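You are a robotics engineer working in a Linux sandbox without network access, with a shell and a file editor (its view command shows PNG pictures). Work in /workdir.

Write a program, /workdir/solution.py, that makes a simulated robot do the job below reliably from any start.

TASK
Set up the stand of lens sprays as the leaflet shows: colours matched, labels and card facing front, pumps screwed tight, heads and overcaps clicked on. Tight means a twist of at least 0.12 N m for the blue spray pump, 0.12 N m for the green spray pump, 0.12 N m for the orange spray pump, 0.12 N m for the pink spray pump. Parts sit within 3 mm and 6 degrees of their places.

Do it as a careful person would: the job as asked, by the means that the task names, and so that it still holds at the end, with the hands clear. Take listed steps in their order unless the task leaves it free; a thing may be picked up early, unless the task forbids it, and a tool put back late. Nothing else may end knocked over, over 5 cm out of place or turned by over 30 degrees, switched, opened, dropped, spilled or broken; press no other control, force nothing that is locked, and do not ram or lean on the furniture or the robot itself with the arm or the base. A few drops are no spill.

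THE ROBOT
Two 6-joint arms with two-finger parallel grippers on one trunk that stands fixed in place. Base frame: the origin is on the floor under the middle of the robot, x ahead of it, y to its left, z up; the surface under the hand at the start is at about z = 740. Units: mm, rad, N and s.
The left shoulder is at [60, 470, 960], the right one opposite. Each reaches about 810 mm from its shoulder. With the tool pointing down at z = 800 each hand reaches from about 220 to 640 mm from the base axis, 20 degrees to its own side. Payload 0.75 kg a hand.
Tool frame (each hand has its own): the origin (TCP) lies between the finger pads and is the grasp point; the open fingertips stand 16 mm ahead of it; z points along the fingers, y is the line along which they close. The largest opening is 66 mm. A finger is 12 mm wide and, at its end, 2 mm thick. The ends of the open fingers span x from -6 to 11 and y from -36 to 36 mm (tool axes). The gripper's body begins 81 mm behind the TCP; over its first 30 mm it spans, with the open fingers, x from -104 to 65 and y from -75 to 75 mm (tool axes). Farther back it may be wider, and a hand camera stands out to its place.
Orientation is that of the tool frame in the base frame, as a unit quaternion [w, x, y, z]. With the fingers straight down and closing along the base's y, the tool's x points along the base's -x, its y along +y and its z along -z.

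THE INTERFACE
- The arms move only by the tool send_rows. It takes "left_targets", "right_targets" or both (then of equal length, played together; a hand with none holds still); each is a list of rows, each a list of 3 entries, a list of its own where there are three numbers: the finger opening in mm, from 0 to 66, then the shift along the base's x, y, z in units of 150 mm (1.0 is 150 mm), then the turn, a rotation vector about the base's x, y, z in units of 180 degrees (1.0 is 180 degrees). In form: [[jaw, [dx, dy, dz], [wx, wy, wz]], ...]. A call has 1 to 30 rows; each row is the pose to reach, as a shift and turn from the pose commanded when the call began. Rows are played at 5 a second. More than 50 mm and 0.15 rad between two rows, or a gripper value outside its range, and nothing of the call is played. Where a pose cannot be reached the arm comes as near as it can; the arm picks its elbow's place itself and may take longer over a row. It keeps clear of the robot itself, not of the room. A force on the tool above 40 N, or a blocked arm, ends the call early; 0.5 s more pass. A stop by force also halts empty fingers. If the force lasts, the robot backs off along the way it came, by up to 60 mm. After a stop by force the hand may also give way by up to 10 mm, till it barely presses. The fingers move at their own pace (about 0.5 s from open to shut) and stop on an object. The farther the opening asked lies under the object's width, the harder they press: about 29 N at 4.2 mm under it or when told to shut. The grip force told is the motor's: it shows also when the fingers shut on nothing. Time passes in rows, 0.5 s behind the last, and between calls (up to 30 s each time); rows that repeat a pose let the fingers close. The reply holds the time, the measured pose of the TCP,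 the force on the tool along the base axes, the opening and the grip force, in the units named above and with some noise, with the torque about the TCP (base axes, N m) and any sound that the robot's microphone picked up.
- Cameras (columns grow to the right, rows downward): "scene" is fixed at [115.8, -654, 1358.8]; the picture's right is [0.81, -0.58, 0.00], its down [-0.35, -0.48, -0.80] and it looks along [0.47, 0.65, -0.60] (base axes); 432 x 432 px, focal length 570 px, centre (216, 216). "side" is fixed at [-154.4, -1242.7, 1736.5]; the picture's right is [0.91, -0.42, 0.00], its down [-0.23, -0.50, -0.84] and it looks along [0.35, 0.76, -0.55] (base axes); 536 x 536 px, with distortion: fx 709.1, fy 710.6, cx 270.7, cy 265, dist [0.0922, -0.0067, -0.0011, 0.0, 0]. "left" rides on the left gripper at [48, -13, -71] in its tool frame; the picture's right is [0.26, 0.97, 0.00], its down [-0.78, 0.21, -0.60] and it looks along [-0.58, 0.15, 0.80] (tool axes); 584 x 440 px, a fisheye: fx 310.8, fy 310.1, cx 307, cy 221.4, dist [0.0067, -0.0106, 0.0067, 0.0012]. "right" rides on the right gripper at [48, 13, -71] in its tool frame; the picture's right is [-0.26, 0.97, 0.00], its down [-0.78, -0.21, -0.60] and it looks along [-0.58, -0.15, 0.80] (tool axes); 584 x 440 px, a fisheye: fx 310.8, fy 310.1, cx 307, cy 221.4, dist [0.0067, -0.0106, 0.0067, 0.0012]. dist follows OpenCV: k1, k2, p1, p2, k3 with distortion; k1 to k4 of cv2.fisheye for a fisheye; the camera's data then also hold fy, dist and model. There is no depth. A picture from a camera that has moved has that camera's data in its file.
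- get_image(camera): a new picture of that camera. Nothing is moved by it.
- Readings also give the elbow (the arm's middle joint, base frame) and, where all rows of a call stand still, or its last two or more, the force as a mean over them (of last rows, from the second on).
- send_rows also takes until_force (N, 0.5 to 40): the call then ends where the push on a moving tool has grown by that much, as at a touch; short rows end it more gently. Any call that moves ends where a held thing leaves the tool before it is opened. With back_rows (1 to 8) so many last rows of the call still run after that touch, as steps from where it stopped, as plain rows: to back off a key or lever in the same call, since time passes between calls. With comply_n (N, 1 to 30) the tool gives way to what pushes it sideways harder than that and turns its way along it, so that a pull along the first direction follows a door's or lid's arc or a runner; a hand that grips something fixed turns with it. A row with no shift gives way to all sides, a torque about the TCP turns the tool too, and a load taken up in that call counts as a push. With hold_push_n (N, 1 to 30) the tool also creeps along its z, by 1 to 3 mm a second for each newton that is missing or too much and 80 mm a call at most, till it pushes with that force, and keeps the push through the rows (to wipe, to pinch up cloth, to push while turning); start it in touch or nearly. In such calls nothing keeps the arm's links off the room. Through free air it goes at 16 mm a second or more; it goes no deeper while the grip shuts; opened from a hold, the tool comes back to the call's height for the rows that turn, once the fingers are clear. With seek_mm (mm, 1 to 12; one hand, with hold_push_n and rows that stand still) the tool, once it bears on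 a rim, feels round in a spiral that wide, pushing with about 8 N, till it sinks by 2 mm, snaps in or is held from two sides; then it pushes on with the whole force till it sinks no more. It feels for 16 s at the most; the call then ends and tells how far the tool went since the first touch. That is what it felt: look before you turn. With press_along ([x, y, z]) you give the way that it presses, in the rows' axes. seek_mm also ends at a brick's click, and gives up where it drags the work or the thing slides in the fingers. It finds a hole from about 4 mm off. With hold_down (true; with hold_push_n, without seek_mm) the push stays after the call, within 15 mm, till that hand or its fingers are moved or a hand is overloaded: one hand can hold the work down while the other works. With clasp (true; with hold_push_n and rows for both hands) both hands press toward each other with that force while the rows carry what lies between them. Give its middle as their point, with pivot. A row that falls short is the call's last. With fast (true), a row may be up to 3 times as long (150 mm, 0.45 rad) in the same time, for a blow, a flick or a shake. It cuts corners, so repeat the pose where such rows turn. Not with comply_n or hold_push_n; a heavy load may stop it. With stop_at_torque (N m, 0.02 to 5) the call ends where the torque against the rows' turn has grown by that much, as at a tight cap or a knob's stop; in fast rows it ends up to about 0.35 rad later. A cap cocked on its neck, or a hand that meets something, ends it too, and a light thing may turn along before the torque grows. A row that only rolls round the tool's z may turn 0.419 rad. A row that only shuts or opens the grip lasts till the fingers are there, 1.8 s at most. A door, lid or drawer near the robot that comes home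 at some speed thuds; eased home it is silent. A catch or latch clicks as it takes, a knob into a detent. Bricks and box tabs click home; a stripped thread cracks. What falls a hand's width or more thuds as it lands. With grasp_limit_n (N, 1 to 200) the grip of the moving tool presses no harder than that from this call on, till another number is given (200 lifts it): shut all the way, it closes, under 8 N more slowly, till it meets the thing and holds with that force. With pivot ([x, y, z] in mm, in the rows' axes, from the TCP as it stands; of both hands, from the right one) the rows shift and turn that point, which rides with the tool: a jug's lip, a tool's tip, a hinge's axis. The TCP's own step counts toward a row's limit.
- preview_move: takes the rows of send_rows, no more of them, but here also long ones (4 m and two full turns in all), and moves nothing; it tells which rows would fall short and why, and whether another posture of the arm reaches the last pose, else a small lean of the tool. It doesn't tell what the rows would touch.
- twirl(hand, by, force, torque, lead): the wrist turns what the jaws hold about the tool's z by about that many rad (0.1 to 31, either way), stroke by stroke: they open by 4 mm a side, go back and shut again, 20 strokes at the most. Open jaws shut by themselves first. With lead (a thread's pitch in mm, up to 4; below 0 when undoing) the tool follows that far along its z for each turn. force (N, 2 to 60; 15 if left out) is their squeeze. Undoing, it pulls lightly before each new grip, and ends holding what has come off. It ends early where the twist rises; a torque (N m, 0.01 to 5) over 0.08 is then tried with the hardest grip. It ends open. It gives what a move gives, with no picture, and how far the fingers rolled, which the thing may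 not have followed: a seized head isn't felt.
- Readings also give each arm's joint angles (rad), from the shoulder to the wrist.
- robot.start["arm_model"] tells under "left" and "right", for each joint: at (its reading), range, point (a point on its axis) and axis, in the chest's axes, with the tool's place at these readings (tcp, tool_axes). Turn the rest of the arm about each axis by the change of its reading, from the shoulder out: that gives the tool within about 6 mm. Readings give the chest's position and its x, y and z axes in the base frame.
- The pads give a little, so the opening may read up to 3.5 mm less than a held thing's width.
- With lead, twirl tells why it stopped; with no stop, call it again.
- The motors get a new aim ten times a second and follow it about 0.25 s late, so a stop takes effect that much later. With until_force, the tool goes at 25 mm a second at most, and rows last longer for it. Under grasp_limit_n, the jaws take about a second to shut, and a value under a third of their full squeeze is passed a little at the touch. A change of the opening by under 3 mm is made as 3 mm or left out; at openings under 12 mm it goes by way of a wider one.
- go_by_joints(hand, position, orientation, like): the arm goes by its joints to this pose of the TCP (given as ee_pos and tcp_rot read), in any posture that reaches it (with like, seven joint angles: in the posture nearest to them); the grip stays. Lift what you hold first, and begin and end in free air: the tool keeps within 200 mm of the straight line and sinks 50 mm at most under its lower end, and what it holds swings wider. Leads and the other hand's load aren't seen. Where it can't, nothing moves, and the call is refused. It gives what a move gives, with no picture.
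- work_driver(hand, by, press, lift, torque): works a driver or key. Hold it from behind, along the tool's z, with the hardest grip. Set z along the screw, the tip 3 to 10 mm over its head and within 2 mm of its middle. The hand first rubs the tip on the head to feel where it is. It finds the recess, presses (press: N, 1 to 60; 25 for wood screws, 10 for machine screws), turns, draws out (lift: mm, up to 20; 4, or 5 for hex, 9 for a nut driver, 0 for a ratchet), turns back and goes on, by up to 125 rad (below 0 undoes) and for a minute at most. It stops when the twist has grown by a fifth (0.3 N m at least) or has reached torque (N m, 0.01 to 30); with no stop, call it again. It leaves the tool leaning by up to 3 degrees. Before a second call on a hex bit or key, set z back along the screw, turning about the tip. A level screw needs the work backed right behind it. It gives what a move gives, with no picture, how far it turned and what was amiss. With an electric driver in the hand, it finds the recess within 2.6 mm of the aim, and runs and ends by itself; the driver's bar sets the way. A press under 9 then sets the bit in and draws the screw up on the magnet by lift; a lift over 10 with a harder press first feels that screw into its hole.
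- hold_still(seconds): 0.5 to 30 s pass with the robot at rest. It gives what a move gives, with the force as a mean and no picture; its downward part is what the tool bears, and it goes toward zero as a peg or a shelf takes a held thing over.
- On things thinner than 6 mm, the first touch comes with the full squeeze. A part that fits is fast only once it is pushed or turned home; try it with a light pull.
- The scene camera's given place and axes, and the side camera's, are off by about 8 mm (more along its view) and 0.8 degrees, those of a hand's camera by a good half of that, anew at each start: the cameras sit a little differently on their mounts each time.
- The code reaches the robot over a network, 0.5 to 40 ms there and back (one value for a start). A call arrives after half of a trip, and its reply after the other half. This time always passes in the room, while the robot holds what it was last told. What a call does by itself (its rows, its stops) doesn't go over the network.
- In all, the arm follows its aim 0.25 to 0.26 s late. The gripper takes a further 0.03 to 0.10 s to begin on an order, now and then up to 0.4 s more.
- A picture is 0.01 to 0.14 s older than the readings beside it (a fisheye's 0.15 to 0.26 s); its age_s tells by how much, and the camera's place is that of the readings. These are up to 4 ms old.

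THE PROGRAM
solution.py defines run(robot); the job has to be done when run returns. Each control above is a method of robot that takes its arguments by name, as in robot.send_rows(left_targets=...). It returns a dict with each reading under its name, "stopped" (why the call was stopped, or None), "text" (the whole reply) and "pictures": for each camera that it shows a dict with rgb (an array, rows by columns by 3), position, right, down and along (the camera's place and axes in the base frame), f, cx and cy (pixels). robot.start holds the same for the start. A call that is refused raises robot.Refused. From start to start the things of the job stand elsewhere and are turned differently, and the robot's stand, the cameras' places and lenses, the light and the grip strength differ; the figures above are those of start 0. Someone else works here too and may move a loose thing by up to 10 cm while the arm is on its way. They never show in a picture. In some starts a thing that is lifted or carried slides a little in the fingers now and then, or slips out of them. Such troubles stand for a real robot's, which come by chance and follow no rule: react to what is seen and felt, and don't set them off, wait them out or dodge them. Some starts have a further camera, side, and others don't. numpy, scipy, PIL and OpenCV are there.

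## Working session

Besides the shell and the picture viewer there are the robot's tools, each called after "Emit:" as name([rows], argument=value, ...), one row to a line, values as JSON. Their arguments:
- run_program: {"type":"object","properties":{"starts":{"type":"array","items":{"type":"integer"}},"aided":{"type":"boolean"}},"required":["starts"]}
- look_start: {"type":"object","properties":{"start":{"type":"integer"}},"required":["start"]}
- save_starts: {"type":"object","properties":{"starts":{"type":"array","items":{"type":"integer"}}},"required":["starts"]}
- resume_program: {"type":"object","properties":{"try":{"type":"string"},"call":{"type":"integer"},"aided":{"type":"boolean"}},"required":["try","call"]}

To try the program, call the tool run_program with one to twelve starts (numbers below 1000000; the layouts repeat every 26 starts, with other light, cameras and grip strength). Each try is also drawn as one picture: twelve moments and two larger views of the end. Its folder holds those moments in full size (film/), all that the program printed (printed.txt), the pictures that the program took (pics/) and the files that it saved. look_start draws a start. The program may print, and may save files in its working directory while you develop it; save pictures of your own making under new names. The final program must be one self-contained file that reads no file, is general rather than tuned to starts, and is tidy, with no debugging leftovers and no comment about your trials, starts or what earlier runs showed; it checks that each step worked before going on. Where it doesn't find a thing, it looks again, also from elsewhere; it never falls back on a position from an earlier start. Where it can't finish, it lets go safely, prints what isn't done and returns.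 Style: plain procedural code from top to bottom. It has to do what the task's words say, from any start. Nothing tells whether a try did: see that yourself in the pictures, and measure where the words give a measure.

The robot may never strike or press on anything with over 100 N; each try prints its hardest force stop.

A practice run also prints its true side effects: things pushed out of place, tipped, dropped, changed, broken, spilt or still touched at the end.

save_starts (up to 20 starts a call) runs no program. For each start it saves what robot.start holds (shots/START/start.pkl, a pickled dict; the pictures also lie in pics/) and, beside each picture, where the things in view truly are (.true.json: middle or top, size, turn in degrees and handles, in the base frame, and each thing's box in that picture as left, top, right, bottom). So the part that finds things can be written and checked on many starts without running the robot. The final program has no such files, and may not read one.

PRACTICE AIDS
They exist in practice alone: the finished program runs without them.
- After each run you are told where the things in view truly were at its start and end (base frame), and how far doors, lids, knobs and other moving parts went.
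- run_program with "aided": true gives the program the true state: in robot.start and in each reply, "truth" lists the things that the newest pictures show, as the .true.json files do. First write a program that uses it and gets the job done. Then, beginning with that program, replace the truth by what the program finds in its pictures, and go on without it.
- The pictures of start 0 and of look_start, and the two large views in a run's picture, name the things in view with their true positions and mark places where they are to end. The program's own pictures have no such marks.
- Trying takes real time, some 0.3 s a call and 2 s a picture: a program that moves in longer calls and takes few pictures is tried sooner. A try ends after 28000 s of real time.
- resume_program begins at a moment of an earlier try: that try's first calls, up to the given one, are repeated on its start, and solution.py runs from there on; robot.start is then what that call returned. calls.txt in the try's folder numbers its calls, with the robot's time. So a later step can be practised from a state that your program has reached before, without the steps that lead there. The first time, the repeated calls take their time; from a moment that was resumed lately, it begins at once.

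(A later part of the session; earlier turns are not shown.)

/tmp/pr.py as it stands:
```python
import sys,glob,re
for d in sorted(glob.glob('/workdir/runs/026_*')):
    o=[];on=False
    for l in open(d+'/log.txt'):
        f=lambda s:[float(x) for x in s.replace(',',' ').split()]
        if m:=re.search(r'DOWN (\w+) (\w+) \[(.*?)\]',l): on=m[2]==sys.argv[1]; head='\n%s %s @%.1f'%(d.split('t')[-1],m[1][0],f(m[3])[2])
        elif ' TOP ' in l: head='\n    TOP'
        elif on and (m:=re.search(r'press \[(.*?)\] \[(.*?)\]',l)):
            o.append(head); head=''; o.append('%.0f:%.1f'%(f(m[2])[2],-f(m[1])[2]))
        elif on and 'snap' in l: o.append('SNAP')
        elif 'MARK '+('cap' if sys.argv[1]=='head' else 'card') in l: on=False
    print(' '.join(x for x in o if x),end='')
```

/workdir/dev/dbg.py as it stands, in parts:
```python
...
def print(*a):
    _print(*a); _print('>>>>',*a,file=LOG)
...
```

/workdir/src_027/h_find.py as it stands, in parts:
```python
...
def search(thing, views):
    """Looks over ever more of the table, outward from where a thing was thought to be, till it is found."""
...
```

Emit:
run_program(starts=[104,106,108,109,112,113,116,119,122,123,125,127], aided=true)

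```text
start 104: the program ran to its end; ended at 2897 s after 2373 calls; force stops 0; side effects: none; picture: runs/028_start104/film.png
truly, at the start (base frame, mm): blue atomiser bottle middle [335.0, 100.0, 786.0], turned 75.0 degrees; green atomiser bottle middle [710.0, 152.0, 757.0], turned -60.0 degrees; orange atomiser bottle middle [447.0, 158.0, 786.0], turned -91.0 degrees; pink atomiser bottle middle [473.0, 212.0, 786.0], turned -32.0 degrees; header card middle [640.0, 180.0, 835.0], turned -90.0 degrees; blue spray pump middle [638.0, -115.0, 795.0], turned -90.0 degrees; blue spray head middle [493.0, -235.0, 756.0], turned -90.0 degrees; blue overcap middle [416.0, -180.0, 760.0], turned -122.0 degrees; green spray pump middle [638.0, -235.0, 795.0], turned -90.0 degrees; green spray head middle [553.0, -235.0, 756.0], turned -90.0 degrees; green overcap middle [373.0, -170.0, 762.0], turned -90.0 degrees; orange spray pump middle [638.0, -55.0, 795.0], turned -90.0 degrees; orange spray head middle [504.0, -177.0, 756.0], turned -59.0 degrees; orange overcap middle [433.0, -235.0, 762.0], turned -90.0 degrees; pink spray pump middle [638.0, -175.0, 795.0], turned -90.0 degrees; pink spray head middle [553.0, -170.0, 756.0], turned -90.0 degrees
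truly, at the end (base frame, mm): blue atomiser bottle middle [513.0, 107.0, 796.0], turned -89.0 degrees; green atomiser bottle middle [513.0, 47.0, 796.0], turned -89.0 degrees; orange atomiser bottle middle [513.0, -13.0, 796.0], turned -90.0 degrees; pink atomiser bottle middle [513.0, -73.0, 796.0], turned -91.0 degrees; header card middle [560.0, 17.0, 844.0], turned -90.0 degrees; blue spray pump middle [513.0, 107.0, 811.0], turned -45.0 degrees; blue spray head middle [513.0, 107.0, 851.0], turned -89.0 degrees; blue overcap middle [513.0, 107.0, 850.0], turned 95.0 degrees; green spray pump middle [513.0, 47.0, 811.0], turned -89.0 degrees; green spray head middle [513.0, 47.0, 851.0], turned -92.0 degrees; green overcap middle [513.0, 47.0, 850.0], turned -132.0 degrees; orange spray pump middle [513.0, -13.0, 811.0], turned -59.0 degrees; orange spray head middle [513.0, -13.0, 851.0], turned -84.0 degrees; orange overcap middle [513.0, -13.0, 850.0], turned 48.0 degrees; pink spray pump middle [513.0, -73.0, 811.0], turned -122.0 degrees; pink spray head middle [513.0, -73.0, 851.0], turned -89.0 degrees
green bottle: the left arm was stopped: stopped in row 11 (left hand): the held thing left the tool; the commanded pose is now the measured one
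The stand is set up.

start 106: the program ran to its end; ended at 2539 s after 2071 calls; force stops 0; side effects: none; picture: runs/028_start106/film.png
truly, at the start (base frame, mm): blue atomiser bottle middle [365.0, 283.0, 786.0], turned 0.0 degrees; green atomiser bottle middle [292.0, 37.0, 786.0], turned -28.0 degrees; orange atomiser bottle middle [311.0, 121.0, 786.0], turned 6.0 degrees; pink atomiser bottle middle [482.0, 304.0, 786.0], turned 22.0 degrees; header card middle [590.0, 180.0, 835.0], turned -90.0 degrees; blue spray pump middle [588.0, -115.0, 795.0], turned -90.0 degrees; blue spray head middle [443.0, -235.0, 756.0], turned -90.0 degrees; blue overcap middle [383.0, -170.0, 762.0], turned -90.0 degrees; green spray pump middle [588.0, -235.0, 795.0], turned -90.0 degrees; green spray head middle [503.0, -235.0, 756.0], turned -90.0 degrees; green overcap middle [337.0, -186.0, 760.0], turned 117.0 degrees; orange spray pump middle [588.0, -55.0, 795.0], turned -90.0 degrees; orange spray head middle [458.0, -179.0, 756.0], turned 2.0 degrees; orange overcap middle [383.0, -235.0, 762.0], turned -90.0 degrees; pink spray pump middle [588.0, -175.0, 795.0], turned -90.0 degrees; pink spray head middle [503.0, -170.0, 756.0], turned -90.0 degrees
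truly, at the end (base frame, mm): blue atomiser bottle middle [460.0, 106.0, 796.0], turned -90.0 degrees; green atomiser bottle middle [460.0, 46.0, 796.0], turned -89.0 degrees; orange atomiser bottle middle [460.0, -14.0, 796.0], turned -89.0 degrees; pink atomiser bottle middle [460.0, -74.0, 796.0], turned -91.0 degrees; header card middle [507.0, 16.0, 844.0], turned -90.0 degrees; blue spray pump middle [460.0, 106.0, 811.0], turned -30.0 degrees; blue spray head middle [460.0, 106.0, 851.0], turned -88.0 degrees; blue overcap middle [460.0, 106.0, 850.0], turned 177.0 degrees; green spray pump middle [460.0, 46.0, 811.0], turned -29.0 degrees; green spray head middle [460.0, 46.0, 851.0], turned -84.0 degrees; green overcap middle [460.0, 46.0, 850.0], turned -121.0 degrees; orange spray pump middle [460.0, -14.0, 811.0], turned -119.0 degrees; orange spray head middle [460.0, -14.0, 851.0], turned -88.0 degrees; orange overcap middle [460.0, -14.0, 850.0], turned 19.0 degrees; pink spray pump middle [460.0, -74.0, 811.0], turned -92.0 degrees; pink spray head middle [460.0, -74.0, 851.0], turned -91.0 degrees
The stand is set up.

start 108: the program ran to its end; ended at 2503 s after 1990 calls; force stops 0; side effects: none; picture: runs/028_start108/film.png
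truly, at the start (base frame, mm): blue atomiser bottle middle [288.0, 264.0, 786.0], turned -132.0 degrees; green atomiser bottle middle [310.0, 110.0, 786.0], turned -25.0 degrees; orange atomiser bottle middle [363.0, 18.0, 786.0], turned 39.0 degrees; pink atomiser bottle middle [377.0, 82.0, 786.0], turned 62.0 degrees; header card middle [590.0, 230.0, 835.0], turned -90.0 degrees; blue spray pump middle [588.0, -65.0, 795.0], turned -90.0 degrees; blue spray head middle [443.0, -185.0, 756.0], turned -90.0 degrees; blue overcap middle [383.0, -120.0, 762.0], turned -90.0 degrees; green spray pump middle [588.0, -185.0, 795.0], turned -90.0 degrees; green spray head middle [503.0, -185.0, 756.0], turned -90.0 degrees; green overcap middle [323.0, -120.0, 762.0], turned -90.0 degrees; orange spray pump middle [588.0, -5.0, 795.0], turned -90.0 degrees; orange spray head middle [443.0, -120.0, 756.0], turned -90.0 degrees; orange overcap middle [380.0, -202.0, 760.0], turned -152.0 degrees; pink spray pump middle [588.0, -125.0, 795.0], turned -90.0 degrees; pink spray head middle [503.0, -120.0, 756.0], turned -90.0 degrees
truly, at the end (base frame, mm): blue atomiser bottle middle [471.0, 156.0, 796.0], turned -92.0 degrees; green atomiser bottle middle [468.0, 96.0, 796.0], turned -92.0 degrees; orange atomiser bottle middle [465.0, 36.0, 796.0], turned -93.0 degrees; pink atomiser bottle middle [462.0, -24.0, 796.0], turned -93.0 degrees; header card middle [512.0, 63.0, 844.0], turned -93.0 degrees; blue spray pump middle [471.0, 156.0, 811.0], turned -47.0 degrees; blue spray head middle [471.0, 156.0, 851.0], turned -91.0 degrees; blue overcap middle [471.0, 156.0, 850.0], turned -24.0 degrees; green spray pump middle [468.0, 96.0, 811.0], turned -18.0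 degrees; green spray head middle [468.0, 96.0, 851.0], turned -91.0 degrees; green overcap middle [468.0, 96.0, 850.0], turned -54.0 degrees; orange spray pump middle [465.0, 36.0, 811.0], turned -62.0 degrees; orange spray head middle [465.0, 36.0, 851.0], turned -76.0 degrees; orange overcap middle [465.0, 36.0, 850.0], turned -174.0 degrees; pink spray pump middle [462.0, -24.0, 811.0], turned -2.0 degrees; pink spray head middle [462.0, -24.0, 851.0], turned -92.0 degrees
The stand is set up.

start 109: the program ran to its end; ended at 2810 s after 2265 calls; force stops 0; side effects: none; picture: runs/028_start109/film.png
truly, at the start (base frame, mm): blue atomiser bottle middle [418.0, 253.0, 786.0], turned -27.0 degrees; green atomiser bottle middle [342.0, 254.0, 786.0], turned -2.0 degrees; orange atomiser bottle middle [281.0, 231.0, 786.0], turned 18.0 degrees; pink atomiser bottle middle [325.0, 67.0, 786.0], turned 112.0 degrees; header card middle [590.0, 130.0, 835.0], turned -90.0 degrees; blue spray pump middle [588.0, -165.0, 795.0], turned -90.0 degrees; blue spray head middle [443.0, -285.0, 756.0], turned -90.0 degrees; blue overcap middle [383.0, -220.0, 762.0], turned -90.0 degrees; green spray pump middle [588.0, -285.0, 795.0], turned -90.0 degrees; green spray head middle [503.0, -285.0, 756.0], turned -90.0 degrees; green overcap middle [304.0, -214.0, 760.0], turned 75.0 degrees; orange spray pump middle [588.0, -105.0, 795.0], turned -90.0 degrees; orange spray head middle [443.0, -220.0, 756.0], turned -90.0 degrees; orange overcap middle [383.0, -285.0, 762.0], turned -90.0 degrees; pink spray pump middle [588.0, -225.0, 795.0], turned -90.0 degrees; pink spray head middle [503.0, -220.0, 756.0], turned -90.0 degrees
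truly, at the end (base frame, mm): blue atomiser bottle middle [463.0, 47.0, 796.0], turned -90.0 degrees; green atomiser bottle middle [462.0, -13.0, 796.0], turned -91.0 degrees; orange atomiser bottle middle [461.0, -73.0, 796.0], turned -91.0 degrees; pink atomiser bottle middle [460.0, -133.0, 796.0], turned -92.0 degrees; header card middle [509.0, -44.0, 844.0], turned -91.0 degrees; blue spray pump middle [463.0, 47.0, 811.0], turned -47.0 degrees; blue spray head middle [463.0, 47.0, 851.0], turned -89.0 degrees; blue overcap middle [463.0, 47.0, 850.0], turned 151.0 degrees; green spray pump middle [462.0, -13.0, 811.0], turned -61.0 degrees; green spray head middle [462.0, -13.0, 851.0], turned -88.0 degrees; green overcap middle [462.0, -13.0, 850.0], turned -155.0 degrees; orange spray pump middle [461.0, -73.0, 811.0], turned -46.0 degrees; orange spray head middle [461.0, -73.0, 851.0], turned -94.0 degrees; orange overcap middle [461.0, -73.0, 850.0], turned -14.0 degrees; pink spray pump middle [460.0, -133.0, 811.0], turned -79.0 degrees; pink spray head middle [460.0, -133.0, 851.0], turned -90.0 degrees
blue head: the blue head is no longer where it was
blue head: the blue head is not where it was
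pink cap: the pink cap is no longer where it was
card: its corner has left the slot
card: it is not seen over the groove
card: it is not seen over the groove
card: it is not seen over the groove
card: it is not seen over the groove
The stand is set up.

start 112: the program ran to its end; ended at 2757 s after 2332 calls; force stops 0; side effects: none; picture: runs/028_start112/film.png
truly, at the start (base frame, mm): blue atomiser bottle middle [501.0, 273.0, 786.0], turned -47.0 degrees; green atomiser bottle middle [342.0, 10.0, 786.0], turned 56.0 degrees; orange atomiser bottle middle [313.0, -102.0, 786.0], turned -5.0 degrees; pink atomiser bottle middle [372.0, 205.0, 786.0], turned -30.0 degrees; header card middle [590.0, 180.0, 835.0], turned -90.0 degrees; blue spray pump middle [588.0, -115.0, 795.0], turned -90.0 degrees; blue spray head middle [443.0, -235.0, 756.0], turned -90.0 degrees; blue overcap middle [396.0, -166.0, 760.0], turned -163.0 degrees; green spray pump middle [588.0, -235.0, 795.0], turned -90.0 degrees; green spray head middle [503.0, -235.0, 756.0], turned -90.0 degrees; green overcap middle [329.0, -180.0, 760.0], turned 147.0 degrees; orange spray pump middle [588.0, -55.0, 795.0], turned -90.0 degrees; orange spray head middle [443.0, -170.0, 756.0], turned -90.0 degrees; orange overcap middle [383.0, -235.0, 762.0], turned -90.0 degrees; pink spray pump middle [588.0, -175.0, 795.0], turned -90.0 degrees; pink spray head middle [503.0, -170.0, 756.0], turned -90.0 degrees
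truly, at the end (base frame, mm): blue atomiser bottle middle [464.0, 110.0, 796.0], turned -90.0 degrees; green atomiser bottle middle [463.0, 50.0, 796.0], turned -91.0 degrees; orange atomiser bottle middle [463.0, -9.0, 796.0], turned -90.0 degrees; pink atomiser bottle middle [463.0, -70.0, 796.0], turned -91.0 degrees; header card middle [508.0, 19.0, 844.0], turned -90.0 degrees; blue spray pump middle [464.0, 110.0, 811.0], turned -29.0 degrees; blue spray head middle [464.0, 110.0, 851.0], turned -90.0 degrees; blue overcap middle [464.0, 110.0, 850.0], turned -166.0 degrees; green spray pump middle [463.0, 50.0, 811.0], turned -15.0 degrees; green spray head middle [463.0, 50.0, 851.0], turned -90.0 degrees; green overcap middle [463.0, 50.0, 850.0], turned 139.0 degrees; orange spray pump middle [463.0, -9.0, 811.0], turned -58.0 degrees; orange spray head middle [463.0, -9.0, 851.0], turned -89.0 degrees; orange overcap middle [463.0, -9.0, 850.0], turned 19.0 degrees; pink spray pump middle [463.0, -70.0, 811.0], turned -91.0 degrees; pink spray head middle [463.0, -70.0, 851.0], turned -93.0 degrees
The stand is set up.

start 113: the program ran to its end; ended at 32 s after 26 calls; force stops 0; side effects: none; picture: runs/028_start113/film.png
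truly, at the start (base frame, mm): blue atomiser bottle middle [306.0, 208.0, 786.0], turned 49.0 degrees; green atomiser bottle middle [391.0, 139.0, 786.0], turned -100.0 degrees; orange atomiser bottle middle [371.0, 7.0, 786.0], turned -70.0 degrees; pink atomiser bottle middle [316.0, 298.0, 786.0], turned 157.0 degrees; header card middle [590.0, 180.0, 835.0], turned -90.0 degrees; blue spray pump middle [588.0, -115.0, 795.0], turned -90.0 degrees; blue spray head middle [429.0, -244.0, 756.0], turned 168.0 degrees; blue overcap middle [383.0, -170.0, 762.0], turned -90.0 degrees; green spray pump middle [588.0, -235.0, 795.0], turned -90.0 degrees; green spray head middle [503.0, -235.0, 756.0], turned -90.0 degrees; green overcap middle [323.0, -189.0, 760.0], turned 2.0 degrees; orange spray pump middle [588.0, -55.0, 795.0], turned -90.0 degrees; orange spray head middle [443.0, -170.0, 756.0], turned -90.0 degrees; orange overcap middle [366.0, -246.0, 760.0], turned -120.0 degrees; pink spray pump middle [588.0, -175.0, 795.0], turned -90.0 degrees; pink spray head middle [503.0, -170.0, 756.0], turned -90.0 degrees
truly, at the end (base frame, mm): blue atomiser bottle middle [306.0, 208.0, 786.0], turned 49.0 degrees; green atomiser bottle middle [391.0, 139.0, 786.0], turned -100.0 degrees; orange atomiser bottle middle [371.0, 7.0, 786.0], turned -70.0 degrees; pink atomiser bottle middle [316.0, 298.0, 786.0], turned 157.0 degrees; header card middle [590.0, 180.0, 835.0], turned -90.0 degrees; blue spray pump middle [588.0, -115.0, 795.0], turned -90.0 degrees; blue spray head middle [429.0, -244.0, 756.0], turned 168.0 degrees; blue overcap middle [383.0, -170.0, 762.0], turned -90.0 degrees; green spray pump middle [588.0, -235.0, 795.0], turned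 -90.0 degrees; green spray head middle [503.0, -235.0, 756.0], turned -90.0 degrees; green overcap middle [323.0, -189.0, 760.0], turned 2.0 degrees; orange spray pump middle [588.0, -55.0, 795.0], turned -90.0 degrees; orange spray head middle [443.0, -170.0, 756.0], turned -90.0 degrees; orange overcap middle [366.0, -246.0, 760.0], turned -120.0 degrees; pink spray pump middle [588.0, -175.0, 795.0], turned -90.0 degrees; pink spray head middle [503.0, -170.0, 756.0], turned -90.0 degrees
the fingers are not found in the left camera's pictures
Not done: blue bottle, green bottle, orange bottle, pink bottle, blue pump, green pump, orange pump, pink pump, blue head, green head, orange head, pink head, blue cap, green cap, orange cap, pink cap, card

start 116: the program ran to its end; ended at 2588 s after 2102 calls; force stops 0; side effects: none; picture: runs/028_start116/film.png
truly, at the start (base frame, mm): blue atomiser bottle middle [372.0, -72.0, 786.0], turned 179.0 degrees; green atomiser bottle middle [581.0, 177.0, 786.0], turned 175.0 degrees; orange atomiser bottle middle [397.0, -151.0, 786.0], turned 174.0 degrees; pink atomiser bottle middle [357.0, 36.0, 786.0], turned 4.0 degrees; header card middle [640.0, 80.0, 835.0], turned -90.0 degrees; blue spray pump middle [638.0, -215.0, 795.0], turned -90.0 degrees; blue spray head middle [493.0, -335.0, 756.0], turned -90.0 degrees; blue overcap middle [433.0, -270.0, 762.0], turned -90.0 degrees; green spray pump middle [638.0, -335.0, 795.0], turned -90.0 degrees; green spray head middle [553.0, -335.0, 756.0], turned -90.0 degrees; green overcap middle [373.0, -270.0, 762.0], turned -90.0 degrees; orange spray pump middle [638.0, -155.0, 795.0], turned -90.0 degrees; orange spray head middle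 [487.0, -256.0, 756.0], turned -102.0 degrees; orange overcap middle [433.0, -335.0, 762.0], turned -90.0 degrees; pink spray pump middle [638.0, -275.0, 795.0], turned -90.0 degrees; pink spray head middle [553.0, -270.0, 756.0], turned -90.0 degrees
truly, at the end (base frame, mm): blue atomiser bottle middle [519.0, 15.0, 796.0], turned -91.0 degrees; green atomiser bottle middle [518.0, -45.0, 796.0], turned -91.0 degrees; orange atomiser bottle middle [517.0, -105.0, 796.0], turned -91.0 degrees; pink atomiser bottle middle [516.0, -165.0, 796.0], turned -91.0 degrees; header card middle [562.0, -76.0, 844.0], turned -91.0 degrees; blue spray pump middle [519.0, 15.0, 811.0], turned -78.0 degrees; blue spray head middle [519.0, 15.0, 851.0], turned -90.0 degrees; blue overcap middle [519.0, 15.0, 850.0], turned 157.0 degrees; green spray pump middle [518.0, -45.0, 811.0], turned -3.0 degrees; green spray head middle [518.0, -45.0, 851.0], turned -88.0 degrees; green overcap middle [518.0, -45.0, 850.0], turned 26.0 degrees; orange spray pump middle [517.0, -105.0, 811.0], turned -78.0 degrees; orange spray head middle [517.0, -105.0, 851.0], turned -95.0 degrees; orange overcap middle [517.0, -105.0, 850.0], turned -5.0 degrees; pink spray pump middle [516.0, -165.0, 811.0], turned 10.0 degrees; pink spray head middle [516.0, -165.0, 851.0], turned -96.0 degrees
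The stand is set up.

start 119: the program ran to its end; ended at 2996 s after 2465 calls; force stops 0; side effects: none; picture: runs/028_start119/film.png
truly, at the start (base frame, mm): blue atomiser bottle middle [468.0, 144.0, 786.0], turned -173.0 degrees; green atomiser bottle middle [489.0, -92.0, 786.0], turned -110.0 degrees; orange atomiser bottle middle [387.0, -52.0, 786.0], turned -94.0 degrees; pink atomiser bottle middle [481.0, -20.0, 786.0], turned 65.0 degrees; header card middle [690.0, 80.0, 835.0], turned -90.0 degrees; blue spray pump middle [688.0, -215.0, 795.0], turned -90.0 degrees; blue spray head middle [542.0, -353.0, 756.0], turned 20.0 degrees; blue overcap middle [469.0, -270.0, 760.0], turned -161.0 degrees; green spray pump middle [688.0, -335.0, 795.0], turned -90.0 degrees; green spray head middle [587.0, -347.0, 756.0], turned 170.0 degrees; green overcap middle [407.0, -271.0, 760.0], turned -55.0 degrees; orange spray pump middle [688.0, -155.0, 795.0], turned -90.0 degrees; orange spray head middle [543.0, -270.0, 756.0], turned -90.0 degrees; orange overcap middle [483.0, -335.0, 762.0], turned -90.0 degrees; pink spray pump middle [688.0, -275.0, 795.0], turned -90.0 degrees; pink spray head middle [584.0, -263.0, 756.0], turned -4.0 degrees
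truly, at the end (base frame, mm): blue atomiser bottle middle [565.0, 11.0, 796.0], turned -91.0 degrees; green atomiser bottle middle [565.0, -49.0, 796.0], turned -91.0 degrees; orange atomiser bottle middle [563.0, -109.0, 796.0], turned -91.0 degrees; pink atomiser bottle middle [562.0, -169.0, 796.0], turned -91.0 degrees; header card middle [606.0, -79.0, 844.0], turned -91.0 degrees; blue spray pump middle [565.0, 11.0, 811.0], turned -76.0 degrees; blue spray head middle [565.0, 11.0, 851.0], turned -95.0 degrees; blue overcap middle [565.0, 11.0, 850.0], turned 124.0 degrees; green spray pump middle [565.0, -49.0, 811.0], turned 14.0 degrees; green spray head middle [565.0, -49.0, 851.0], turned -87.0 degrees; green overcap middle [565.0, -49.0, 850.0], turned -159.0 degrees; orange spray pump middle [563.0, -109.0, 811.0], turned -129.0 degrees; orange spray head middle [563.0, -109.0, 851.0], turned -92.0 degrees; orange overcap middle [563.0, -109.0, 850.0], turned 11.0 degrees; pink spray pump middle [562.0, -169.0, 811.0], turned 13.0 degrees; pink overcap middle [562.0, -169.0, 850.0], turned -19.0 degrees
orange pump: the orange pump is no longer where it was
The stand is set up.

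start 122: the program ran to its end; ended at 2887 s after 2262 calls; force stops 0; side effects: none; picture: runs/028_start122/film.png
truly, at the start (base frame, mm): blue atomiser bottle middle [434.0, -45.0, 786.0], turned 15.0 degrees; green atomiser bottle middle [719.0, 165.0, 757.0], turned 8.0 degrees; orange atomiser bottle middle [426.0, -129.0, 786.0], turned -88.0 degrees; pink atomiser bottle middle [355.0, 136.0, 786.0], turned -148.0 degrees; header card middle [640.0, 130.0, 835.0], turned -90.0 degrees; blue spray pump middle [638.0, -165.0, 795.0], turned -90.0 degrees; blue spray head middle [493.0, -285.0, 756.0], turned -90.0 degrees; blue overcap middle [444.0, -216.0, 760.0], turned 139.0 degrees; green spray pump middle [638.0, -285.0, 795.0], turned -90.0 degrees; green spray head middle [553.0, -285.0, 756.0], turned -90.0 degrees; green overcap middle [373.0, -220.0, 762.0], turned -90.0 degrees; orange spray pump middle [638.0, -105.0, 795.0], turned -90.0 degrees; orange spray head middle [493.0, -220.0, 756.0], turned -90.0 degrees; orange overcap middle [433.0, -285.0, 762.0], turned -90.0 degrees; pink spray pump middle [638.0, -225.0, 795.0], turned -90.0 degrees; pink spray head middle [573.0, -219.0, 756.0], turned -126.0 degrees
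truly, at the end (base frame, mm): blue atomiser bottle middle [517.0, 66.0, 796.0], turned -91.0 degrees; green atomiser bottle middle [516.0, 6.0, 796.0], turned -91.0 degrees; orange atomiser bottle middle [515.0, -54.0, 796.0], turned -92.0 degrees; pink atomiser bottle middle [514.0, -114.0, 796.0], turned -91.0 degrees; header card middle [560.0, -25.0, 844.0], turned -91.0 degrees; blue spray pump middle [517.0, 66.0, 811.0], turned -15.0 degrees; blue spray head middle [517.0, 66.0, 851.0], turned -94.0 degrees; blue overcap middle [517.0, 66.0, 850.0], turned -106.0 degrees; green spray pump middle [516.0, 6.0, 811.0], turned -45.0 degrees; green spray head middle [516.0, 6.0, 851.0], turned -90.0 degrees; green overcap middle [516.0, 6.0, 850.0], turned 162.0 degrees; orange spray pump middle [515.0, -54.0, 811.0], turned -46.0 degrees; orange spray head middle [515.0, -54.0, 851.0], turned -91.0 degrees; orange overcap middle [515.0, -54.0, 850.0], turned 24.0 degrees; pink spray pump middle [514.0, -114.0, 811.0], turned -93.0 degrees; pink spray head middle [514.0, -114.0, 851.0], turned -91.0 degrees
green bottle: the green bottle is not found
orange cap: the orange cap is not where it was
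The stand is set up.

start 123: the program ran to its end; ended at 2831 s after 2328 calls; force stops 0; side effects: none; picture: runs/028_start123/film.png
truly, at the start (base frame, mm): blue atomiser bottle middle [475.0, 158.0, 786.0], turned -158.0 degrees; green atomiser bottle middle [539.0, 194.0, 786.0], turned -101.0 degrees; orange atomiser bottle middle [400.0, 45.0, 786.0], turned -60.0 degrees; pink atomiser bottle middle [436.0, -44.0, 786.0], turned -57.0 degrees; header card middle [690.0, 130.0, 835.0], turned -90.0 degrees; blue spray pump middle [688.0, -165.0, 795.0], turned -90.0 degrees; blue spray head middle [543.0, -285.0, 756.0], turned -90.0 degrees; blue overcap middle [483.0, -220.0, 762.0], turned -90.0 degrees; green spray pump middle [688.0, -285.0, 795.0], turned -90.0 degrees; green spray head middle [603.0, -285.0, 756.0], turned -90.0 degrees; green overcap middle [423.0, -220.0, 762.0], turned -90.0 degrees; orange spray pump middle [688.0, -105.0, 795.0], turned -90.0 degrees; orange spray head middle [543.0, -220.0, 756.0], turned -90.0 degrees; orange overcap middle [483.0, -285.0, 762.0], turned -90.0 degrees; pink spray pump middle [688.0, -225.0, 795.0], turned -90.0 degrees; pink spray head middle [586.0, -216.0, 756.0], turned 56.0 degrees
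truly, at the end (base frame, mm): blue atomiser bottle middle [561.0, 62.0, 796.0], turned -89.0 degrees; green atomiser bottle middle [562.0, 2.0, 796.0], turned -89.0 degrees; orange atomiser bottle middle [563.0, -58.0, 796.0], turned -89.0 degrees; pink atomiser bottle middle [564.0, -117.0, 796.0], turned -88.0 degrees; header card middle [610.0, -27.0, 844.0], turned -89.0 degrees; blue spray pump middle [561.0, 62.0, 811.0], turned -43.0 degrees; blue spray head middle [561.0, 62.0, 851.0], turned -91.0 degrees; blue overcap middle [561.0, 62.0, 850.0], turned -133.0 degrees; green spray pump middle [562.0, 2.0, 811.0], turned -44.0 degrees; green spray head middle [562.0, 2.0, 851.0], turned -87.0 degrees; green overcap middle [562.0, 2.0, 850.0], turned -126.0 degrees; orange spray pump middle [563.0, -58.0, 811.0], turned -58.0 degrees; orange spray head middle [563.0, -58.0, 851.0], turned -90.0 degrees; orange overcap middle [563.0, -58.0, 850.0], turned -19.0 degrees; pink spray pump middle [564.0, -117.0, 811.0], turned -89.0 degrees; pink spray head middle [564.0, -117.0, 851.0], turned -88.0 degrees
The stand is set up.

start 125: the program ran to its end; ended at 2726 s after 2231 calls; force stops 0; side effects: none; picture: runs/028_start125/film.png
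truly, at the start (base frame, mm): blue atomiser bottle middle [537.0, 211.0, 786.0], turned 56.0 degrees; green atomiser bottle middle [668.0, 86.0, 777.0], turned 44.0 degrees; orange atomiser bottle middle [373.0, -81.0, 786.0], turned -49.0 degrees; pink atomiser bottle middle [334.0, 78.0, 786.0], turned -135.0 degrees; header card middle [590.0, 80.0, 835.0], turned -90.0 degrees; blue spray pump middle [588.0, -215.0, 795.0], turned -90.0 degrees; blue spray head middle [443.0, -335.0, 756.0], turned -90.0 degrees; blue overcap middle [383.0, -270.0, 762.0], turned -90.0 degrees; green spray pump middle [588.0, -335.0, 795.0], turned -90.0 degrees; green spray head middle [503.0, -335.0, 756.0], turned -90.0 degrees; green overcap middle [323.0, -270.0, 762.0], turned -90.0 degrees; orange spray pump middle [588.0, -155.0, 795.0], turned -90.0 degrees; orange spray head middle [454.0, -267.0, 756.0], turned -121.0 degrees; orange overcap middle [383.0, -335.0, 762.0], turned -90.0 degrees; pink spray pump middle [588.0, -275.0, 795.0], turned -90.0 degrees; pink spray head middle [503.0, -270.0, 756.0], turned -90.0 degrees
truly, at the end (base frame, mm): blue atomiser bottle middle [461.0, 13.0, 796.0], turned -90.0 degrees; green atomiser bottle middle [461.0, -48.0, 796.0], turned -90.0 degrees; orange atomiser bottle middle [462.0, -107.0, 796.0], turned -90.0 degrees; pink atomiser bottle middle [462.0, -167.0, 796.0], turned -89.0 degrees; header card middle [507.0, -77.0, 844.0], turned -90.0 degrees; blue spray pump middle [461.0, 13.0, 811.0], turned -29.0 degrees; blue spray head middle [461.0, 13.0, 851.0], turned -86.0 degrees; blue overcap middle [461.0, 13.0, 850.0], turned 35.0 degrees; green spray pump middle [461.0, -48.0, 811.0], turned -45.0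 degrees; green spray head middle [461.0, -48.0, 851.0], turned -91.0 degrees; green overcap middle [461.0, -48.0, 850.0], turned -85.0 degrees; orange spray pump middle [462.0, -107.0, 811.0], turned -14.0 degrees; orange spray head middle [462.0, -107.0, 851.0], turned -89.0 degrees; orange overcap middle [462.0, -107.0, 850.0], turned -19.0 degrees; pink spray pump middle [462.0, -167.0, 811.0], turned -90.0 degrees; pink spray head middle [462.0, -167.0, 851.0], turned -92.0 degrees
The stand is set up.

start 127: the program ran to its end; ended at 3123 s after 2566 calls; force stops 0; side effects: none; picture: runs/028_start127/film.png
truly, at the start (base frame, mm): blue atomiser bottle middle [432.0, 218.0, 786.0], turned 65.0 degrees; green atomiser bottle middle [313.0, -24.0, 786.0], turned 120.0 degrees; orange atomiser bottle middle [280.0, -91.0, 786.0], turned -60.0 degrees; pink atomiser bottle middle [670.0, 170.0, 777.0], turned 49.0 degrees; header card middle [590.0, 130.0, 835.0], turned -90.0 degrees; blue spray pump middle [588.0, -165.0, 795.0], turned -90.0 degrees; blue spray head middle [443.0, -285.0, 756.0], turned -90.0 degrees; blue overcap middle [383.0, -220.0, 762.0], turned -90.0 degrees; green spray pump middle [588.0, -285.0, 795.0], turned -90.0 degrees; green spray head middle [494.0, -300.0, 756.0], turned 124.0 degrees; green overcap middle [341.0, -224.0, 760.0], turned -6.0 degrees; orange spray pump middle [588.0, -105.0, 795.0], turned -90.0 degrees; orange spray head middle [443.0, -220.0, 756.0], turned -90.0 degrees; orange overcap middle [400.0, -304.0, 760.0], turned -26.0 degrees; pink spray pump middle [588.0, -225.0, 795.0], turned -90.0 degrees; pink spray head middle [503.0, -220.0, 756.0], turned -90.0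 degrees
truly, at the end (base frame, mm): blue atomiser bottle middle [460.0, 65.0, 796.0], turned -89.0 degrees; green atomiser bottle middle [461.0, 5.0, 796.0], turned -90.0 degrees; orange atomiser bottle middle [461.0, -56.0, 796.0], turned -90.0 degrees; pink atomiser bottle middle [461.0, -115.0, 796.0], turned -90.0 degrees; header card middle [505.0, -26.0, 844.0], turned -90.0 degrees; blue spray pump middle [460.0, 65.0, 811.0], turned -72.0 degrees; blue spray head middle [460.0, 65.0, 851.0], turned -89.0 degrees; blue overcap middle [460.0, 65.0, 850.0], turned 166.0 degrees; green spray pump middle [461.0, 5.0, 811.0], turned 16.0 degrees; green spray head middle [461.0, 5.0, 851.0], turned -92.0 degrees; green overcap middle [461.0, 5.0, 850.0], turned 177.0 degrees; orange spray pump middle [461.0, -56.0, 811.0], turned -14.0 degrees; orange spray head middle [461.0, -56.0, 853.0], turned -91.0 degrees; orange overcap middle [461.0, -56.0, 850.0], turned 144.0 degrees; pink spray pump middle [461.0, -115.0, 811.0], turned -77.0 degrees; pink spray head middle [461.0, -115.0, 851.0], turned -92.0 degrees
The stand is set up.
```

```bash
cd /workdir; grep -n "MARK head_orange\|MARK head_pink\|MARK cap_orange\|MARK cap_pink" runs/028_start127/log.txt; awk '/MARK head_orange/,/MARK head_pink/' runs/028_start127/log.txt | grep -v "rest fit\|lift" | cut -c1-200;  awk '/MARK held_orange_cap/,/MARK cap_pink/' runs/028_start127/log.txt | grep -v "rest fit\|lift\|held fit" | cut -c1-200
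```

```text
1146: 370 MARK head_orange 1862
1325: 404 MARK head_pink 2039
1569: 458 MARK cap_orange 2259
1685: 485 MARK cap_pink 2376
 370 MARK head_orange 1862
 370 PLAN orange head ([('right', (10.0), [([-19.0, 55.0], '', 0.7), ([-15.0, 55.0], '', 0.0)])], 0)
 373     desc (2.9)2.3/1.6 (0.8)0.0/0.6 (0.4)2.1/0.9 (1.3)0.0/-0.0 (1.3)0.0/-0.1 (0.9)0.0/0.0 (0.9)0.0/0.0 (0.9)0.0/0.1 (0.9)0.0/0.1 (0.4)1.2/0.4 [-0.34  0.78] 0.8  
 373 width 12.6 25.6
 374 held fit orange head [0.58] [-1.45 -0.03 -0.13] [-0.16 -1.37  0.01]
 374 MARK held_orange_head 1886
 375 held fit orange head [0.64] [-0.36 -0.23  0.37] [-0.17 -0.37 -0.47]
 376 WATCHED True
 377 held fit orange head [0.62] [ 0.45 -0.04 -0.02] [ 0.09 -0.01 -0.42]
 378   side 0.39 [-2.73 -0.51  2.  ] angle 63.16 error [-2.81  1.19  1.95]
 378     desc (3.0)4.0/0.7 (1.4)4.0/5.9 (0.8)4.0/4.1 (1.0)3.3/1.6 (1.8)1.7/4.2 (2.4)0.0/0.7 (0.8)0.0/0.8 [0.18 0.01] 6.4  
 379 held fit orange head [0.59] [-0.5   0.13  0.32] [0.11 0.08 0.11]
 380   side 0.28 [-3.62  1.16  2.01] angle 60.01 error [-3.37  1.54  2.27]
 380   MISS orange head [0.28 0.52] 7.76 [-0.78  0.67 -0.68]
 380     desc (0.6)0.0/0.1 (0.5)0.0/0.2 (0.1)2.3/0.2 (0.4)2.3/-0.1 (1.0)0.0/0.4 (0.8)0.0/0.0 (1.0)0.0/0.2 (0.8)0.0/0.2 (0.4)2.3/0.2 (0.5)2.3/-0.0 [-0.51 -0.42] 6.4 STOP 
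 381 held fit orange head [0.61] [-0.21  0.07 -0.2 ] [ 0.18 -0.09  0.15]
 382   side 0.2 [-2.34  1.47  2.03] angle 59.59 error [-3.37  1.54  2.27]
 382   DOWN orange head [-0.54 -0.12  6.01] [-1.8, -3.6, 4.3]
 382     RUB 21 6.0 -0.6,0.2,5.5 0.2,1.0,5.4 0.3,1.0,5.2 0.2,0.8,5.2 -0.1,0.5,5.2 -0.6,-0.3,5.4 -0.5,-0.3,5.4 -0.4,0.0,5.3 1.4,1.1,5.2 1.0,0.5,4.8 0.8,0.5,4.8 0.3,0.3,4.7 -1.0,-1.2,5.0 -0.9,-0.9,5.0 0
 382     desc (0.7)2.3/0.0 (0.7)2.3/0.6 (0.4)2.3/0.3 (0.5)2.3/-0.0 (0.1)2.3/0.1 [-0.13  0.04] 3.5 STOP 
 383 held fit orange head [0.62] [ 0.12 -0.   -0.09] [-0.21 -0.29 -0.6 ]
 384   side 0.18 [-2.54  1.46  2.42] angle 59.74 error [-3.37  1.54  2.27]
 384   DOWN orange head [-0.45  0.01  4.14] [-2.0, -1.8, 16.0]
 385 held fit orange head [0.61] [ 0.23 -0.01  0.2 ] [-0.09 -0.02 -0.38]
 386   side 0.16 [-3.2   1.31  2.99] angle 59.51 error [-3.37  1.54  2.27]
 386 PRESSED orange head [-0.76  0.64  4.85]
 387 ALONG [0.34 0.17] [ 0.13 -0.35  9.92]
 389 RESULT orange head [ 0.4  -0.19  3.47] 0.24 [0.53 0.45]
 389 TOP right -15.0 55.0
 392     desc (0.4)2.3/2.8 (1.0)0.0/0.7 [0.4  0.01] 0.7  
 392    press [-0.81 -1.75 -1.29] [-2.98, -5.26, 3.69]
 392    press [-0.53 -1.22 -1.67] [-0.55, -0.18, 8.08]
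 392    press [-0.51 -0.85 -1.87] [0.61, 1.69, 11.71]
 392    press [-1.84 -0.55 -2.97] [-1.86, -1.48, 15.55]
 392    press [-1.69 -0.2  -3.26] [2.02, 6.19, 20.39]
 392    press [-2.19 -0.46 -3.26] [-0.6, 1.24, 21.3]
 392    press [-2.31 -0.59 -3.26] [-2.81, -3.17, 24.12]
 392    press [-2.3  -0.5  -3.36] [1.43, 3.13, 28.43]
 392    press [-2.03 -0.52 -3.24] [-0.25, 2.18, 32.51]
 392    press [-2.21 -0.88 -3.23] [-0.58, 1.01, 34.18]
 394 RESULT orange head [-1.    0.37  2.15] -0.63 [0.36 0.31]
 394 TOP right -15.0 55.0
 397     desc (1.2)2.1/1.0 (0.5)3.1/2.7 (0.8)0.0/0.2 [0.44 0.1 ] 0.2  
 397    press [ 0.08  0.33 -0.01] [-3.23, -4.01, 8.12]
 397    press [ 0.46  0.41 -0.19] [-4.41, -5.01, 13.54]
 397    press [ 0.39  0.46 -0.38] [-1.9, -1.29, 16.58]
 397    press [ 0.11  0.26 -0.57] [-3.72, -3.78, 19.34]
 397    press [ 0.29  0.77 -0.66] [0.81, 4.03, 24.4]
 397    press [ 0.17  0.66 -0.76] [1.64, 5.25, 27.03]
 397    press [ 0.33  0.89 -0.85] [-0.32, 2.54, 29.25]
 397    press [ 0.21  0.74 -0.85] [-1.94, -1.46, 29.19]
 397    press [ 0.21  0.76 -0.95] [1.28, 4.49, 32.32]
 397    press [ 0.23  0.53 -1.04] [-1.59, -1.07, 35.33]
 399 RESULT orange head [-0.8   0.26  1.13] -1.53 [0.4  0.34]
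 399 TOP right -15.0 55.0
 402     desc (0.9)2.1/2.2 (0.5)1.9/0.8 (1.7)0.0/1.0 (1.3)0.0/-0.8 (1.0)0.0/0.1 [ 0.67 -0.07] 0.8  
 402    press [-0.89  0.31 -1.22] [-0.89, -1.81, 4.66]
 402    press [-0.72  0.   -1.5 ] [-2.53, -4.16, 8.08]
 402    press [-0.54  0.1  -1.88] [0.28, 1.13, 13.12]
 402    press [-0.84 -0.32 -2.08] [-1.58, -2.05, 16.57]
 402    press [-0.93 -0.38 -2.17] [-1.15, -1.15, 19.71]
 402    press [-0.4  -0.09 -2.36] [3.53, 7.35, 25.34]
 402    press [-0.99 -0.66 -2.35] [-0.28, 0.93, 28.11]
 402    press [-0.99 -0.67 -2.35] [-0.01, 1.29, 28.41]
 402    press [-0.98 -0.54 -2.45] [-2.65, -3.73, 28.71]
 402    press [-0.85 -0.8  -2.54] [0.04, 1.54, 34.13]
 404 RESULT orange head [-1.07  0.41  1.44] -0.2 [0.41 0.35]
 404 SNAPPED 0 2
 404 MARK head_pink 2039
 468 MARK held_orange_cap 2311
 470 WATCHED True
 472   side 0.35 [-1.75 -0.45  2.44] angle 75.49 error [-2.01  0.81  1.14]
 472     desc (3.3)4.0/3.7 (1.9)4.0/2.4 (3.2)4.0/3.1 (0.8)1.9/2.0 (2.1)0.0/0.8 (0.9)0.0/0.0 (0.9)0.0/0.0 (0.9)0.0/0.3 (0.7)0.0/2.1 (1.3)0.0/-0.5 [ 0.18 -0.08] 22.9  
 474   side 0.36 [-1.55  0.21  1.02] angle 72.67 error [-1.52  0.66  0.8 ]
 474   MISS orange cap [ 0.94 -1.25] 23.52 [-1.15  0.   -0.55]
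 474     desc (1.6)0.0/2.0 [ 0.55 -0.38] 21.5  
 476   side 0.36 [-2.28  0.13 -0.56] angle 72.44 error [-1.66  0.75  0.73]
 476   MISS orange cap [ 1.21 -0.8 ] 22.92 [-1.31 -0.56 -0.69]
 476     desc (1.5)0.0/1.0 (0.4)4.0/2.0 (1.4)4.0/2.8 (1.3)4.0/3.2 (2.3)4.0/3.8 (2.4)2.1/1.4 [0.93 1.86] 8.7  
 478   side 0.37 [-0.83  1.96  0.31] angle 71.46 error [-0.9   0.41  0.4 ]
 478   DOWN orange cap [1.19 1.94 8.27] [0.0, 1.0, 3.7]
 480 RESULT orange cap [ 0.45 -0.13 -0.33] 0.75 [0.42 0.15]
 480 TOP right -15.0 55.0
 483     desc (0.4)4.0/4.2 (1.0)0.0/1.4 [-0.59 -0.2 ] 0.7  
 483    press [-0.39 -1.02 -1.89] [-4.43, -6.4, 5.25]
 483    press [ 0.31 -0.72 -2.37] [-1.47, -0.91, 10.49]
 483    press [ 0.14 -0.72 -2.66] [-2.18, -1.33, 13.63]
 483    press [-1.23  0.85 -3.16] [-0.32, 1.98, 17.41]
 483    press [-1.45  0.51 -3.26] [-0.73, 1.85, 20.56]
 483    press [-1.51  0.68 -3.45] [0.78, 4.24, 24.58]
 483    press [-1.49  0.23 -3.64] [-2.26, 0.03, 29.12]
 483    press [-1.91 -0.25 -3.44] [-6.16, -7.5, 27.68]
 483    press [-1.91 -0.35 -3.54] [-5.37, -7.6, 29.55]
 483    press [-1.9  -0.12 -3.54] [-2.02, -0.06, 31.76]
 483   SAID heard: snap
 483    press [-1.4  -0.71 -4.04] [-3.89, -2.93, 32.93]
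 485 RESULT orange cap [-0.38  0.11  0.41] -0.27 [0.38 0.32]
 485 SNAPPED 1 1
 485 MARK cap_pink 2376
```

```bash
cd /workdir; sed 's/026/028/g' /tmp/pr.py > /tmp/pr28.py; python3 /tmp/pr28.py head
```

```text
104 b @4.7 13:1.2 16:2.4 SNAP 18:5.1 
104 g @5.2 8:0.8 11:2.4 SNAP 13:5.3 
104 o @4.8 9:0.5 12:1.1 15:2.2 18:2.6 SNAP 20:6.7 
104 p @5.0 11:1.8 14:2.6 SNAP 17:5.9
106 b @4.4 14:1.1 16:2.0 19:2.4 SNAP 21:5.4 
106 g @4.3 13:1.1 15:1.7 SNAP 17:4.7 
106 o @4.7 10:1.0 12:1.9 16:2.8 SNAP 17:5.9 
106 p @4.1 15:1.2 SNAP 17:4.2
108 b @4.9 9:1.3 11:2.0 SNAP 12:5.8 
108 g @4.1 14:2.1 SNAP 14:4.9 
108 o @4.7 9:0.5 13:1.6 16:2.8 SNAP 19:5.6 
108 p @4.3 10:1.2 14:4.0 SNAP 15:5.8
109 b @4.8 13:0.3 16:1.6 20:1.9 SNAP 19:5.0 
109 g @3.8 11:1.8 SNAP 13:5.2 
109 o @4.1 11:1.4 SNAP 14:3.6 
    TOP 7:0.1 11:0.4 15:0.9 SNAP 19:2.8
112 b @4.2 12:1.6 SNAP 15:4.6 SNAP 
112 g @4.3 14:2.6 
112 o @5.5 13:-0.1 16:0.3 
112 o @5.4 13:0.1 16:0.3 
112 o @4.0 10:1.4 13:2.5 18:3.3 SNAP 19:6.0 
112 p @2.7 17:0.5 
    TOP 3:1.8 9:2.2 13:2.5 16:2.6 19:2.6 23:2.6 28:2.7 29:2.6 32:2.8 34:2.9 
    TOP 2:2.5 7:2.8 12:3.0 16:3.0 19:3.3 23:3.4 24:3.3 31:3.4 32:3.4 31:3.4 37:3.5 
    TOP 3:2.4 10:2.7 14:2.9 16:2.8 19:3.0 23:3.0 26:3.0 28:3.0 29:3.0 31:3.2 SNAP 31:5.1
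116 b @4.3 12:2.0 13:2.8 SNAP 12:5.4 
116 g @4.6 11:1.6 15:2.5 17:3.3 SNAP 18:6.1 
116 o @2.2 17:1.0 SNAP 20:3.6 
116 p @4.7 11:0.9 14:2.0 17:2.5 20:3.6 SNAP 21:6.5
119 b @5.5 11:1.1 14:2.1 16:2.6 SNAP 18:5.6 
119 g @5.4 8:0.7 11:1.2 14:2.1 18:2.6 SNAP 19:5.4 SNAP 
119 o @4.3 12:3.5 
119 p @5.3 11:1.2 15:2.9 18:3.3 SNAP 21:5.8
122 b @4.8 11:1.9 14:3.0 SNAP 16:5.9 
122 g @5.2 8:1.9 14:3.2 SNAP 12:5.6 
122 o @4.0 11:1.3 14:2.2 SNAP 16:5.5 
122 p @4.3 12:1.6 16:2.5 SNAP 17:5.5
123 b @4.9 12:0.9 14:2.6 18:3.2 SNAP 21:6.7 
123 g @4.7 10:1.0 14:2.0 17:2.4 SNAP 20:5.2 
123 o @3.8 14:1.1 17:1.4 21:2.6 SNAP 20:6.5 
123 p @4.2 12:1.8 SNAP 15:5.1
125 b @4.1 14:1.3 19:1.8 SNAP 18:4.7 
    TOP 12:0.3 17:0.4 21:0.8 21:1.9 SNAP 24:3.4 
125 o @5.5 12:0.9 14:2.1 SNAP 16:4.7 
125 p @4.9 10:1.2 13:1.6 SNAP 14:4.8
127 b @5.0 12:0.5 15:1.6 18:2.1 SNAP 19:5.2 
127 g @4.6 12:1.2 15:1.9 17:2.6 SNAP 19:5.5 
    TOP 4:1.3 8:1.7 12:1.9 16:3.0 20:3.3 21:3.3 24:3.3 28:3.4 33:3.2 34:3.2 
    TOP 8:0.0 14:0.2 17:0.4 19:0.6 24:0.7 27:0.8 29:0.8 29:0.8 32:0.9 35:1.0 
    TOP 5:1.2 8:1.5 13:1.9 17:2.1 20:2.2 25:2.4 28:2.4 28:2.4 29:2.5 34:2.5 
127 p @5.1 12:1.2 15:2.3 19:2.7 SNAP 20:5.1
```

```bash
cd /workdir; grep -c "SNAPPED [1-9]" runs/02[468]_*/log.txt | awk -F: '{s+=$2} END {print s}'; grep "SNAPPED [02-9]" runs/02[468]_*/log.txt | cut -c6-60; cat /tmp/pr28.py; cat > dev/tops.py <<'EOF'
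import sys,glob,re
for d in sorted(sum([glob.glob(f'/workdir/runs/{r}_*') for r in sys.argv[2:]],[])):
    o=[];on=False
    for l in open(d+'/log.txt'):
        if m:=re.search(r'MARK (head|cap|card)(_(\w))?',l):
            on=m[1]==sys.argv[1]
            if on: o.append('|'+m[3])
        elif on and (m:=re.search(r'TOP (\w)\w+ (\S+)\.0 (\S+)\.0',l)): o.append(m[1]+m[3]); o.append('');k=len(o)-1;snap=False
        elif on and (m:=re.search(r'press \[(.*?)\] \[(.*?)\]',l)) and len(o)>2 and o[-2][0] in 'lr' :
            v=[float(x) for x in m[1].split()]; f=[float(x) for x in m[2].split(',')]
            if not snap: o[k]='(%.0f,%.0f)%.0f'%(v[0],v[1],f[2])
        elif on and 'snap' in l: o[-1]+='*'; snap=True
    print(d.split('t')[-1],' '.join(o).replace('-0,','0,').replace('-0)','0)'))
EOF
python3 dev/tops.py cap 026 028
```

```text
262
024_start41/log.txt: 377 SNAPPED 0 2
024_start41/log.txt: 456 SNAPPED 0 0
024_start41/log.txt: 473 SNAPPED 0 0
026_start85/log.txt: 307 SNAPPED 0 1
026_start85/log.txt: 324 SNAPPED 0 0
028_start127/log.txt: 404 SNAPPED 0 2
import sys,glob,re
for d in sorted(glob.glob('/workdir/runs/028_*')):
    o=[];on=False
    for l in open(d+'/log.txt'):
        f=lambda s:[float(x) for x in s.replace(',',' ').split()]
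        if m:=re.search(r'DOWN (\w+) (\w+) \[(.*?)\]',l): on=m[2]==sys.argv[1]; head='\n%s %s @%.1f'%(d.split('t')[-1],m[1][0],f(m[3])[2])
        elif ' TOP ' in l: head='\n    TOP'
        elif on and (m:=re.search(r'press \[(.*?)\] \[(.*?)\]',l)):
            o.append(head); head=''; o.append('%.0f:%.1f'%(f(m[2])[2],-f(m[1])[2]))
        elif on and 'snap' in l: o.append('SNAP')
        elif 'MARK '+('cap' if sys.argv[1]=='head' else 'card') in l: on=False
    print(' '.join(x for x in o if x),end='')
100 |b r45 (0,1)18* |g r55 (-1,-1)10* |o r55 (1,-1)18* |p r55 (-1,-2)14*
102 |b l55 (1,0)13* |o r55 (0,0)14* |p r55 (-1,0)17*
67 |b l45 (0,0)16* |g r55 (0,0)14* |o r55 (0,0)11* |p r55 (0,1)19*
79 |b l55 (-1,0)11* |g r55 (0,0)7* |o r65 (0,0)13* |p r55 (1,0)14*
81 |b r55 (0,2)14* |o r65 (0,0)9* |p r55 (0,0)10*
84 |b l55 (0,1)11* |g r45 (0,0)17* |o r55 (0,-1)13* |p r55 (-1,0)15*
85 |b l65 (0,1)10* |g r45 (1,-1)12* |o r45 (-1,1)13* |p r55 (-1,1)13*
89 
91 |b l55 (0,0)17* |g l55 (1,0)16* |o r45 (1,0)13* |p r55 (-2,1)17*
92 |b l55 (-1,-1)9* |g r45 (0,0)12* |o r55 (-1,1)13* |p r55 (0,0)13*
94 |b l55 (-1,-1)9* |g l55 (1,0)18* |o r55 (0,-1)15* |p r55 (-1,0)12*
95 |b l55 (1,0)17* |g l55 (1,-1)13* |o r55 (-1,-1)12* |p r55 (0,2)18*
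104 |b l55 (-1,0)9* |g r55 (1,0)15* |o r55 (0,0)9* |p r55 (-2,0)12*
106 |b r45 (1,0)16* |g r55 (0,-2)11* |o r65 (-1,-1)14* |p r55 (0,0)12*
108 |b l55 (1,0)15* |g l55 (0,-1)14* |o r45 (0,0)12* |p r55 (0,0)9*
109 |b r55 (0,1)11* |g r55 (0,0)17* |o r55 (1,0)14* |p r55 (-1,1)14*
112 |b l65 (0,0)7* |g l65 (-1,0)14* |o r55 (0,0)17* |p r55 (0,-1)17*
113 
116 |b r55 (-2,1)16* |g r55 (0,1)13* |o r55 (0,0)9* |p r55 (0,0)16*
119 |b l45 (0,0)13* |g r55 (0,0)13* |o r55 (2,0)13* |p r55 (-2,1)20*
122 |b r45 (-1,-1)12* |g r55 (0,1)16* |o r55 (0,0)12* |p r55 (-3,0)32 r55 (-1,1)18*
123 |b l55 (-2,1)18* |g r45 (0,-1)15* |o r55 (-1,0)14* |p r55 (-1,0)14*
125 |b r55 (0,0)10* |g r65 (-1,0)12* |o r55 (0,0)11* |p r55 (1,1)20*
127 |b r55 (-2,0)17* |g r55 (-1,0)20* |o r55 (-2,0)32* |p r55 (0,2)19*
```

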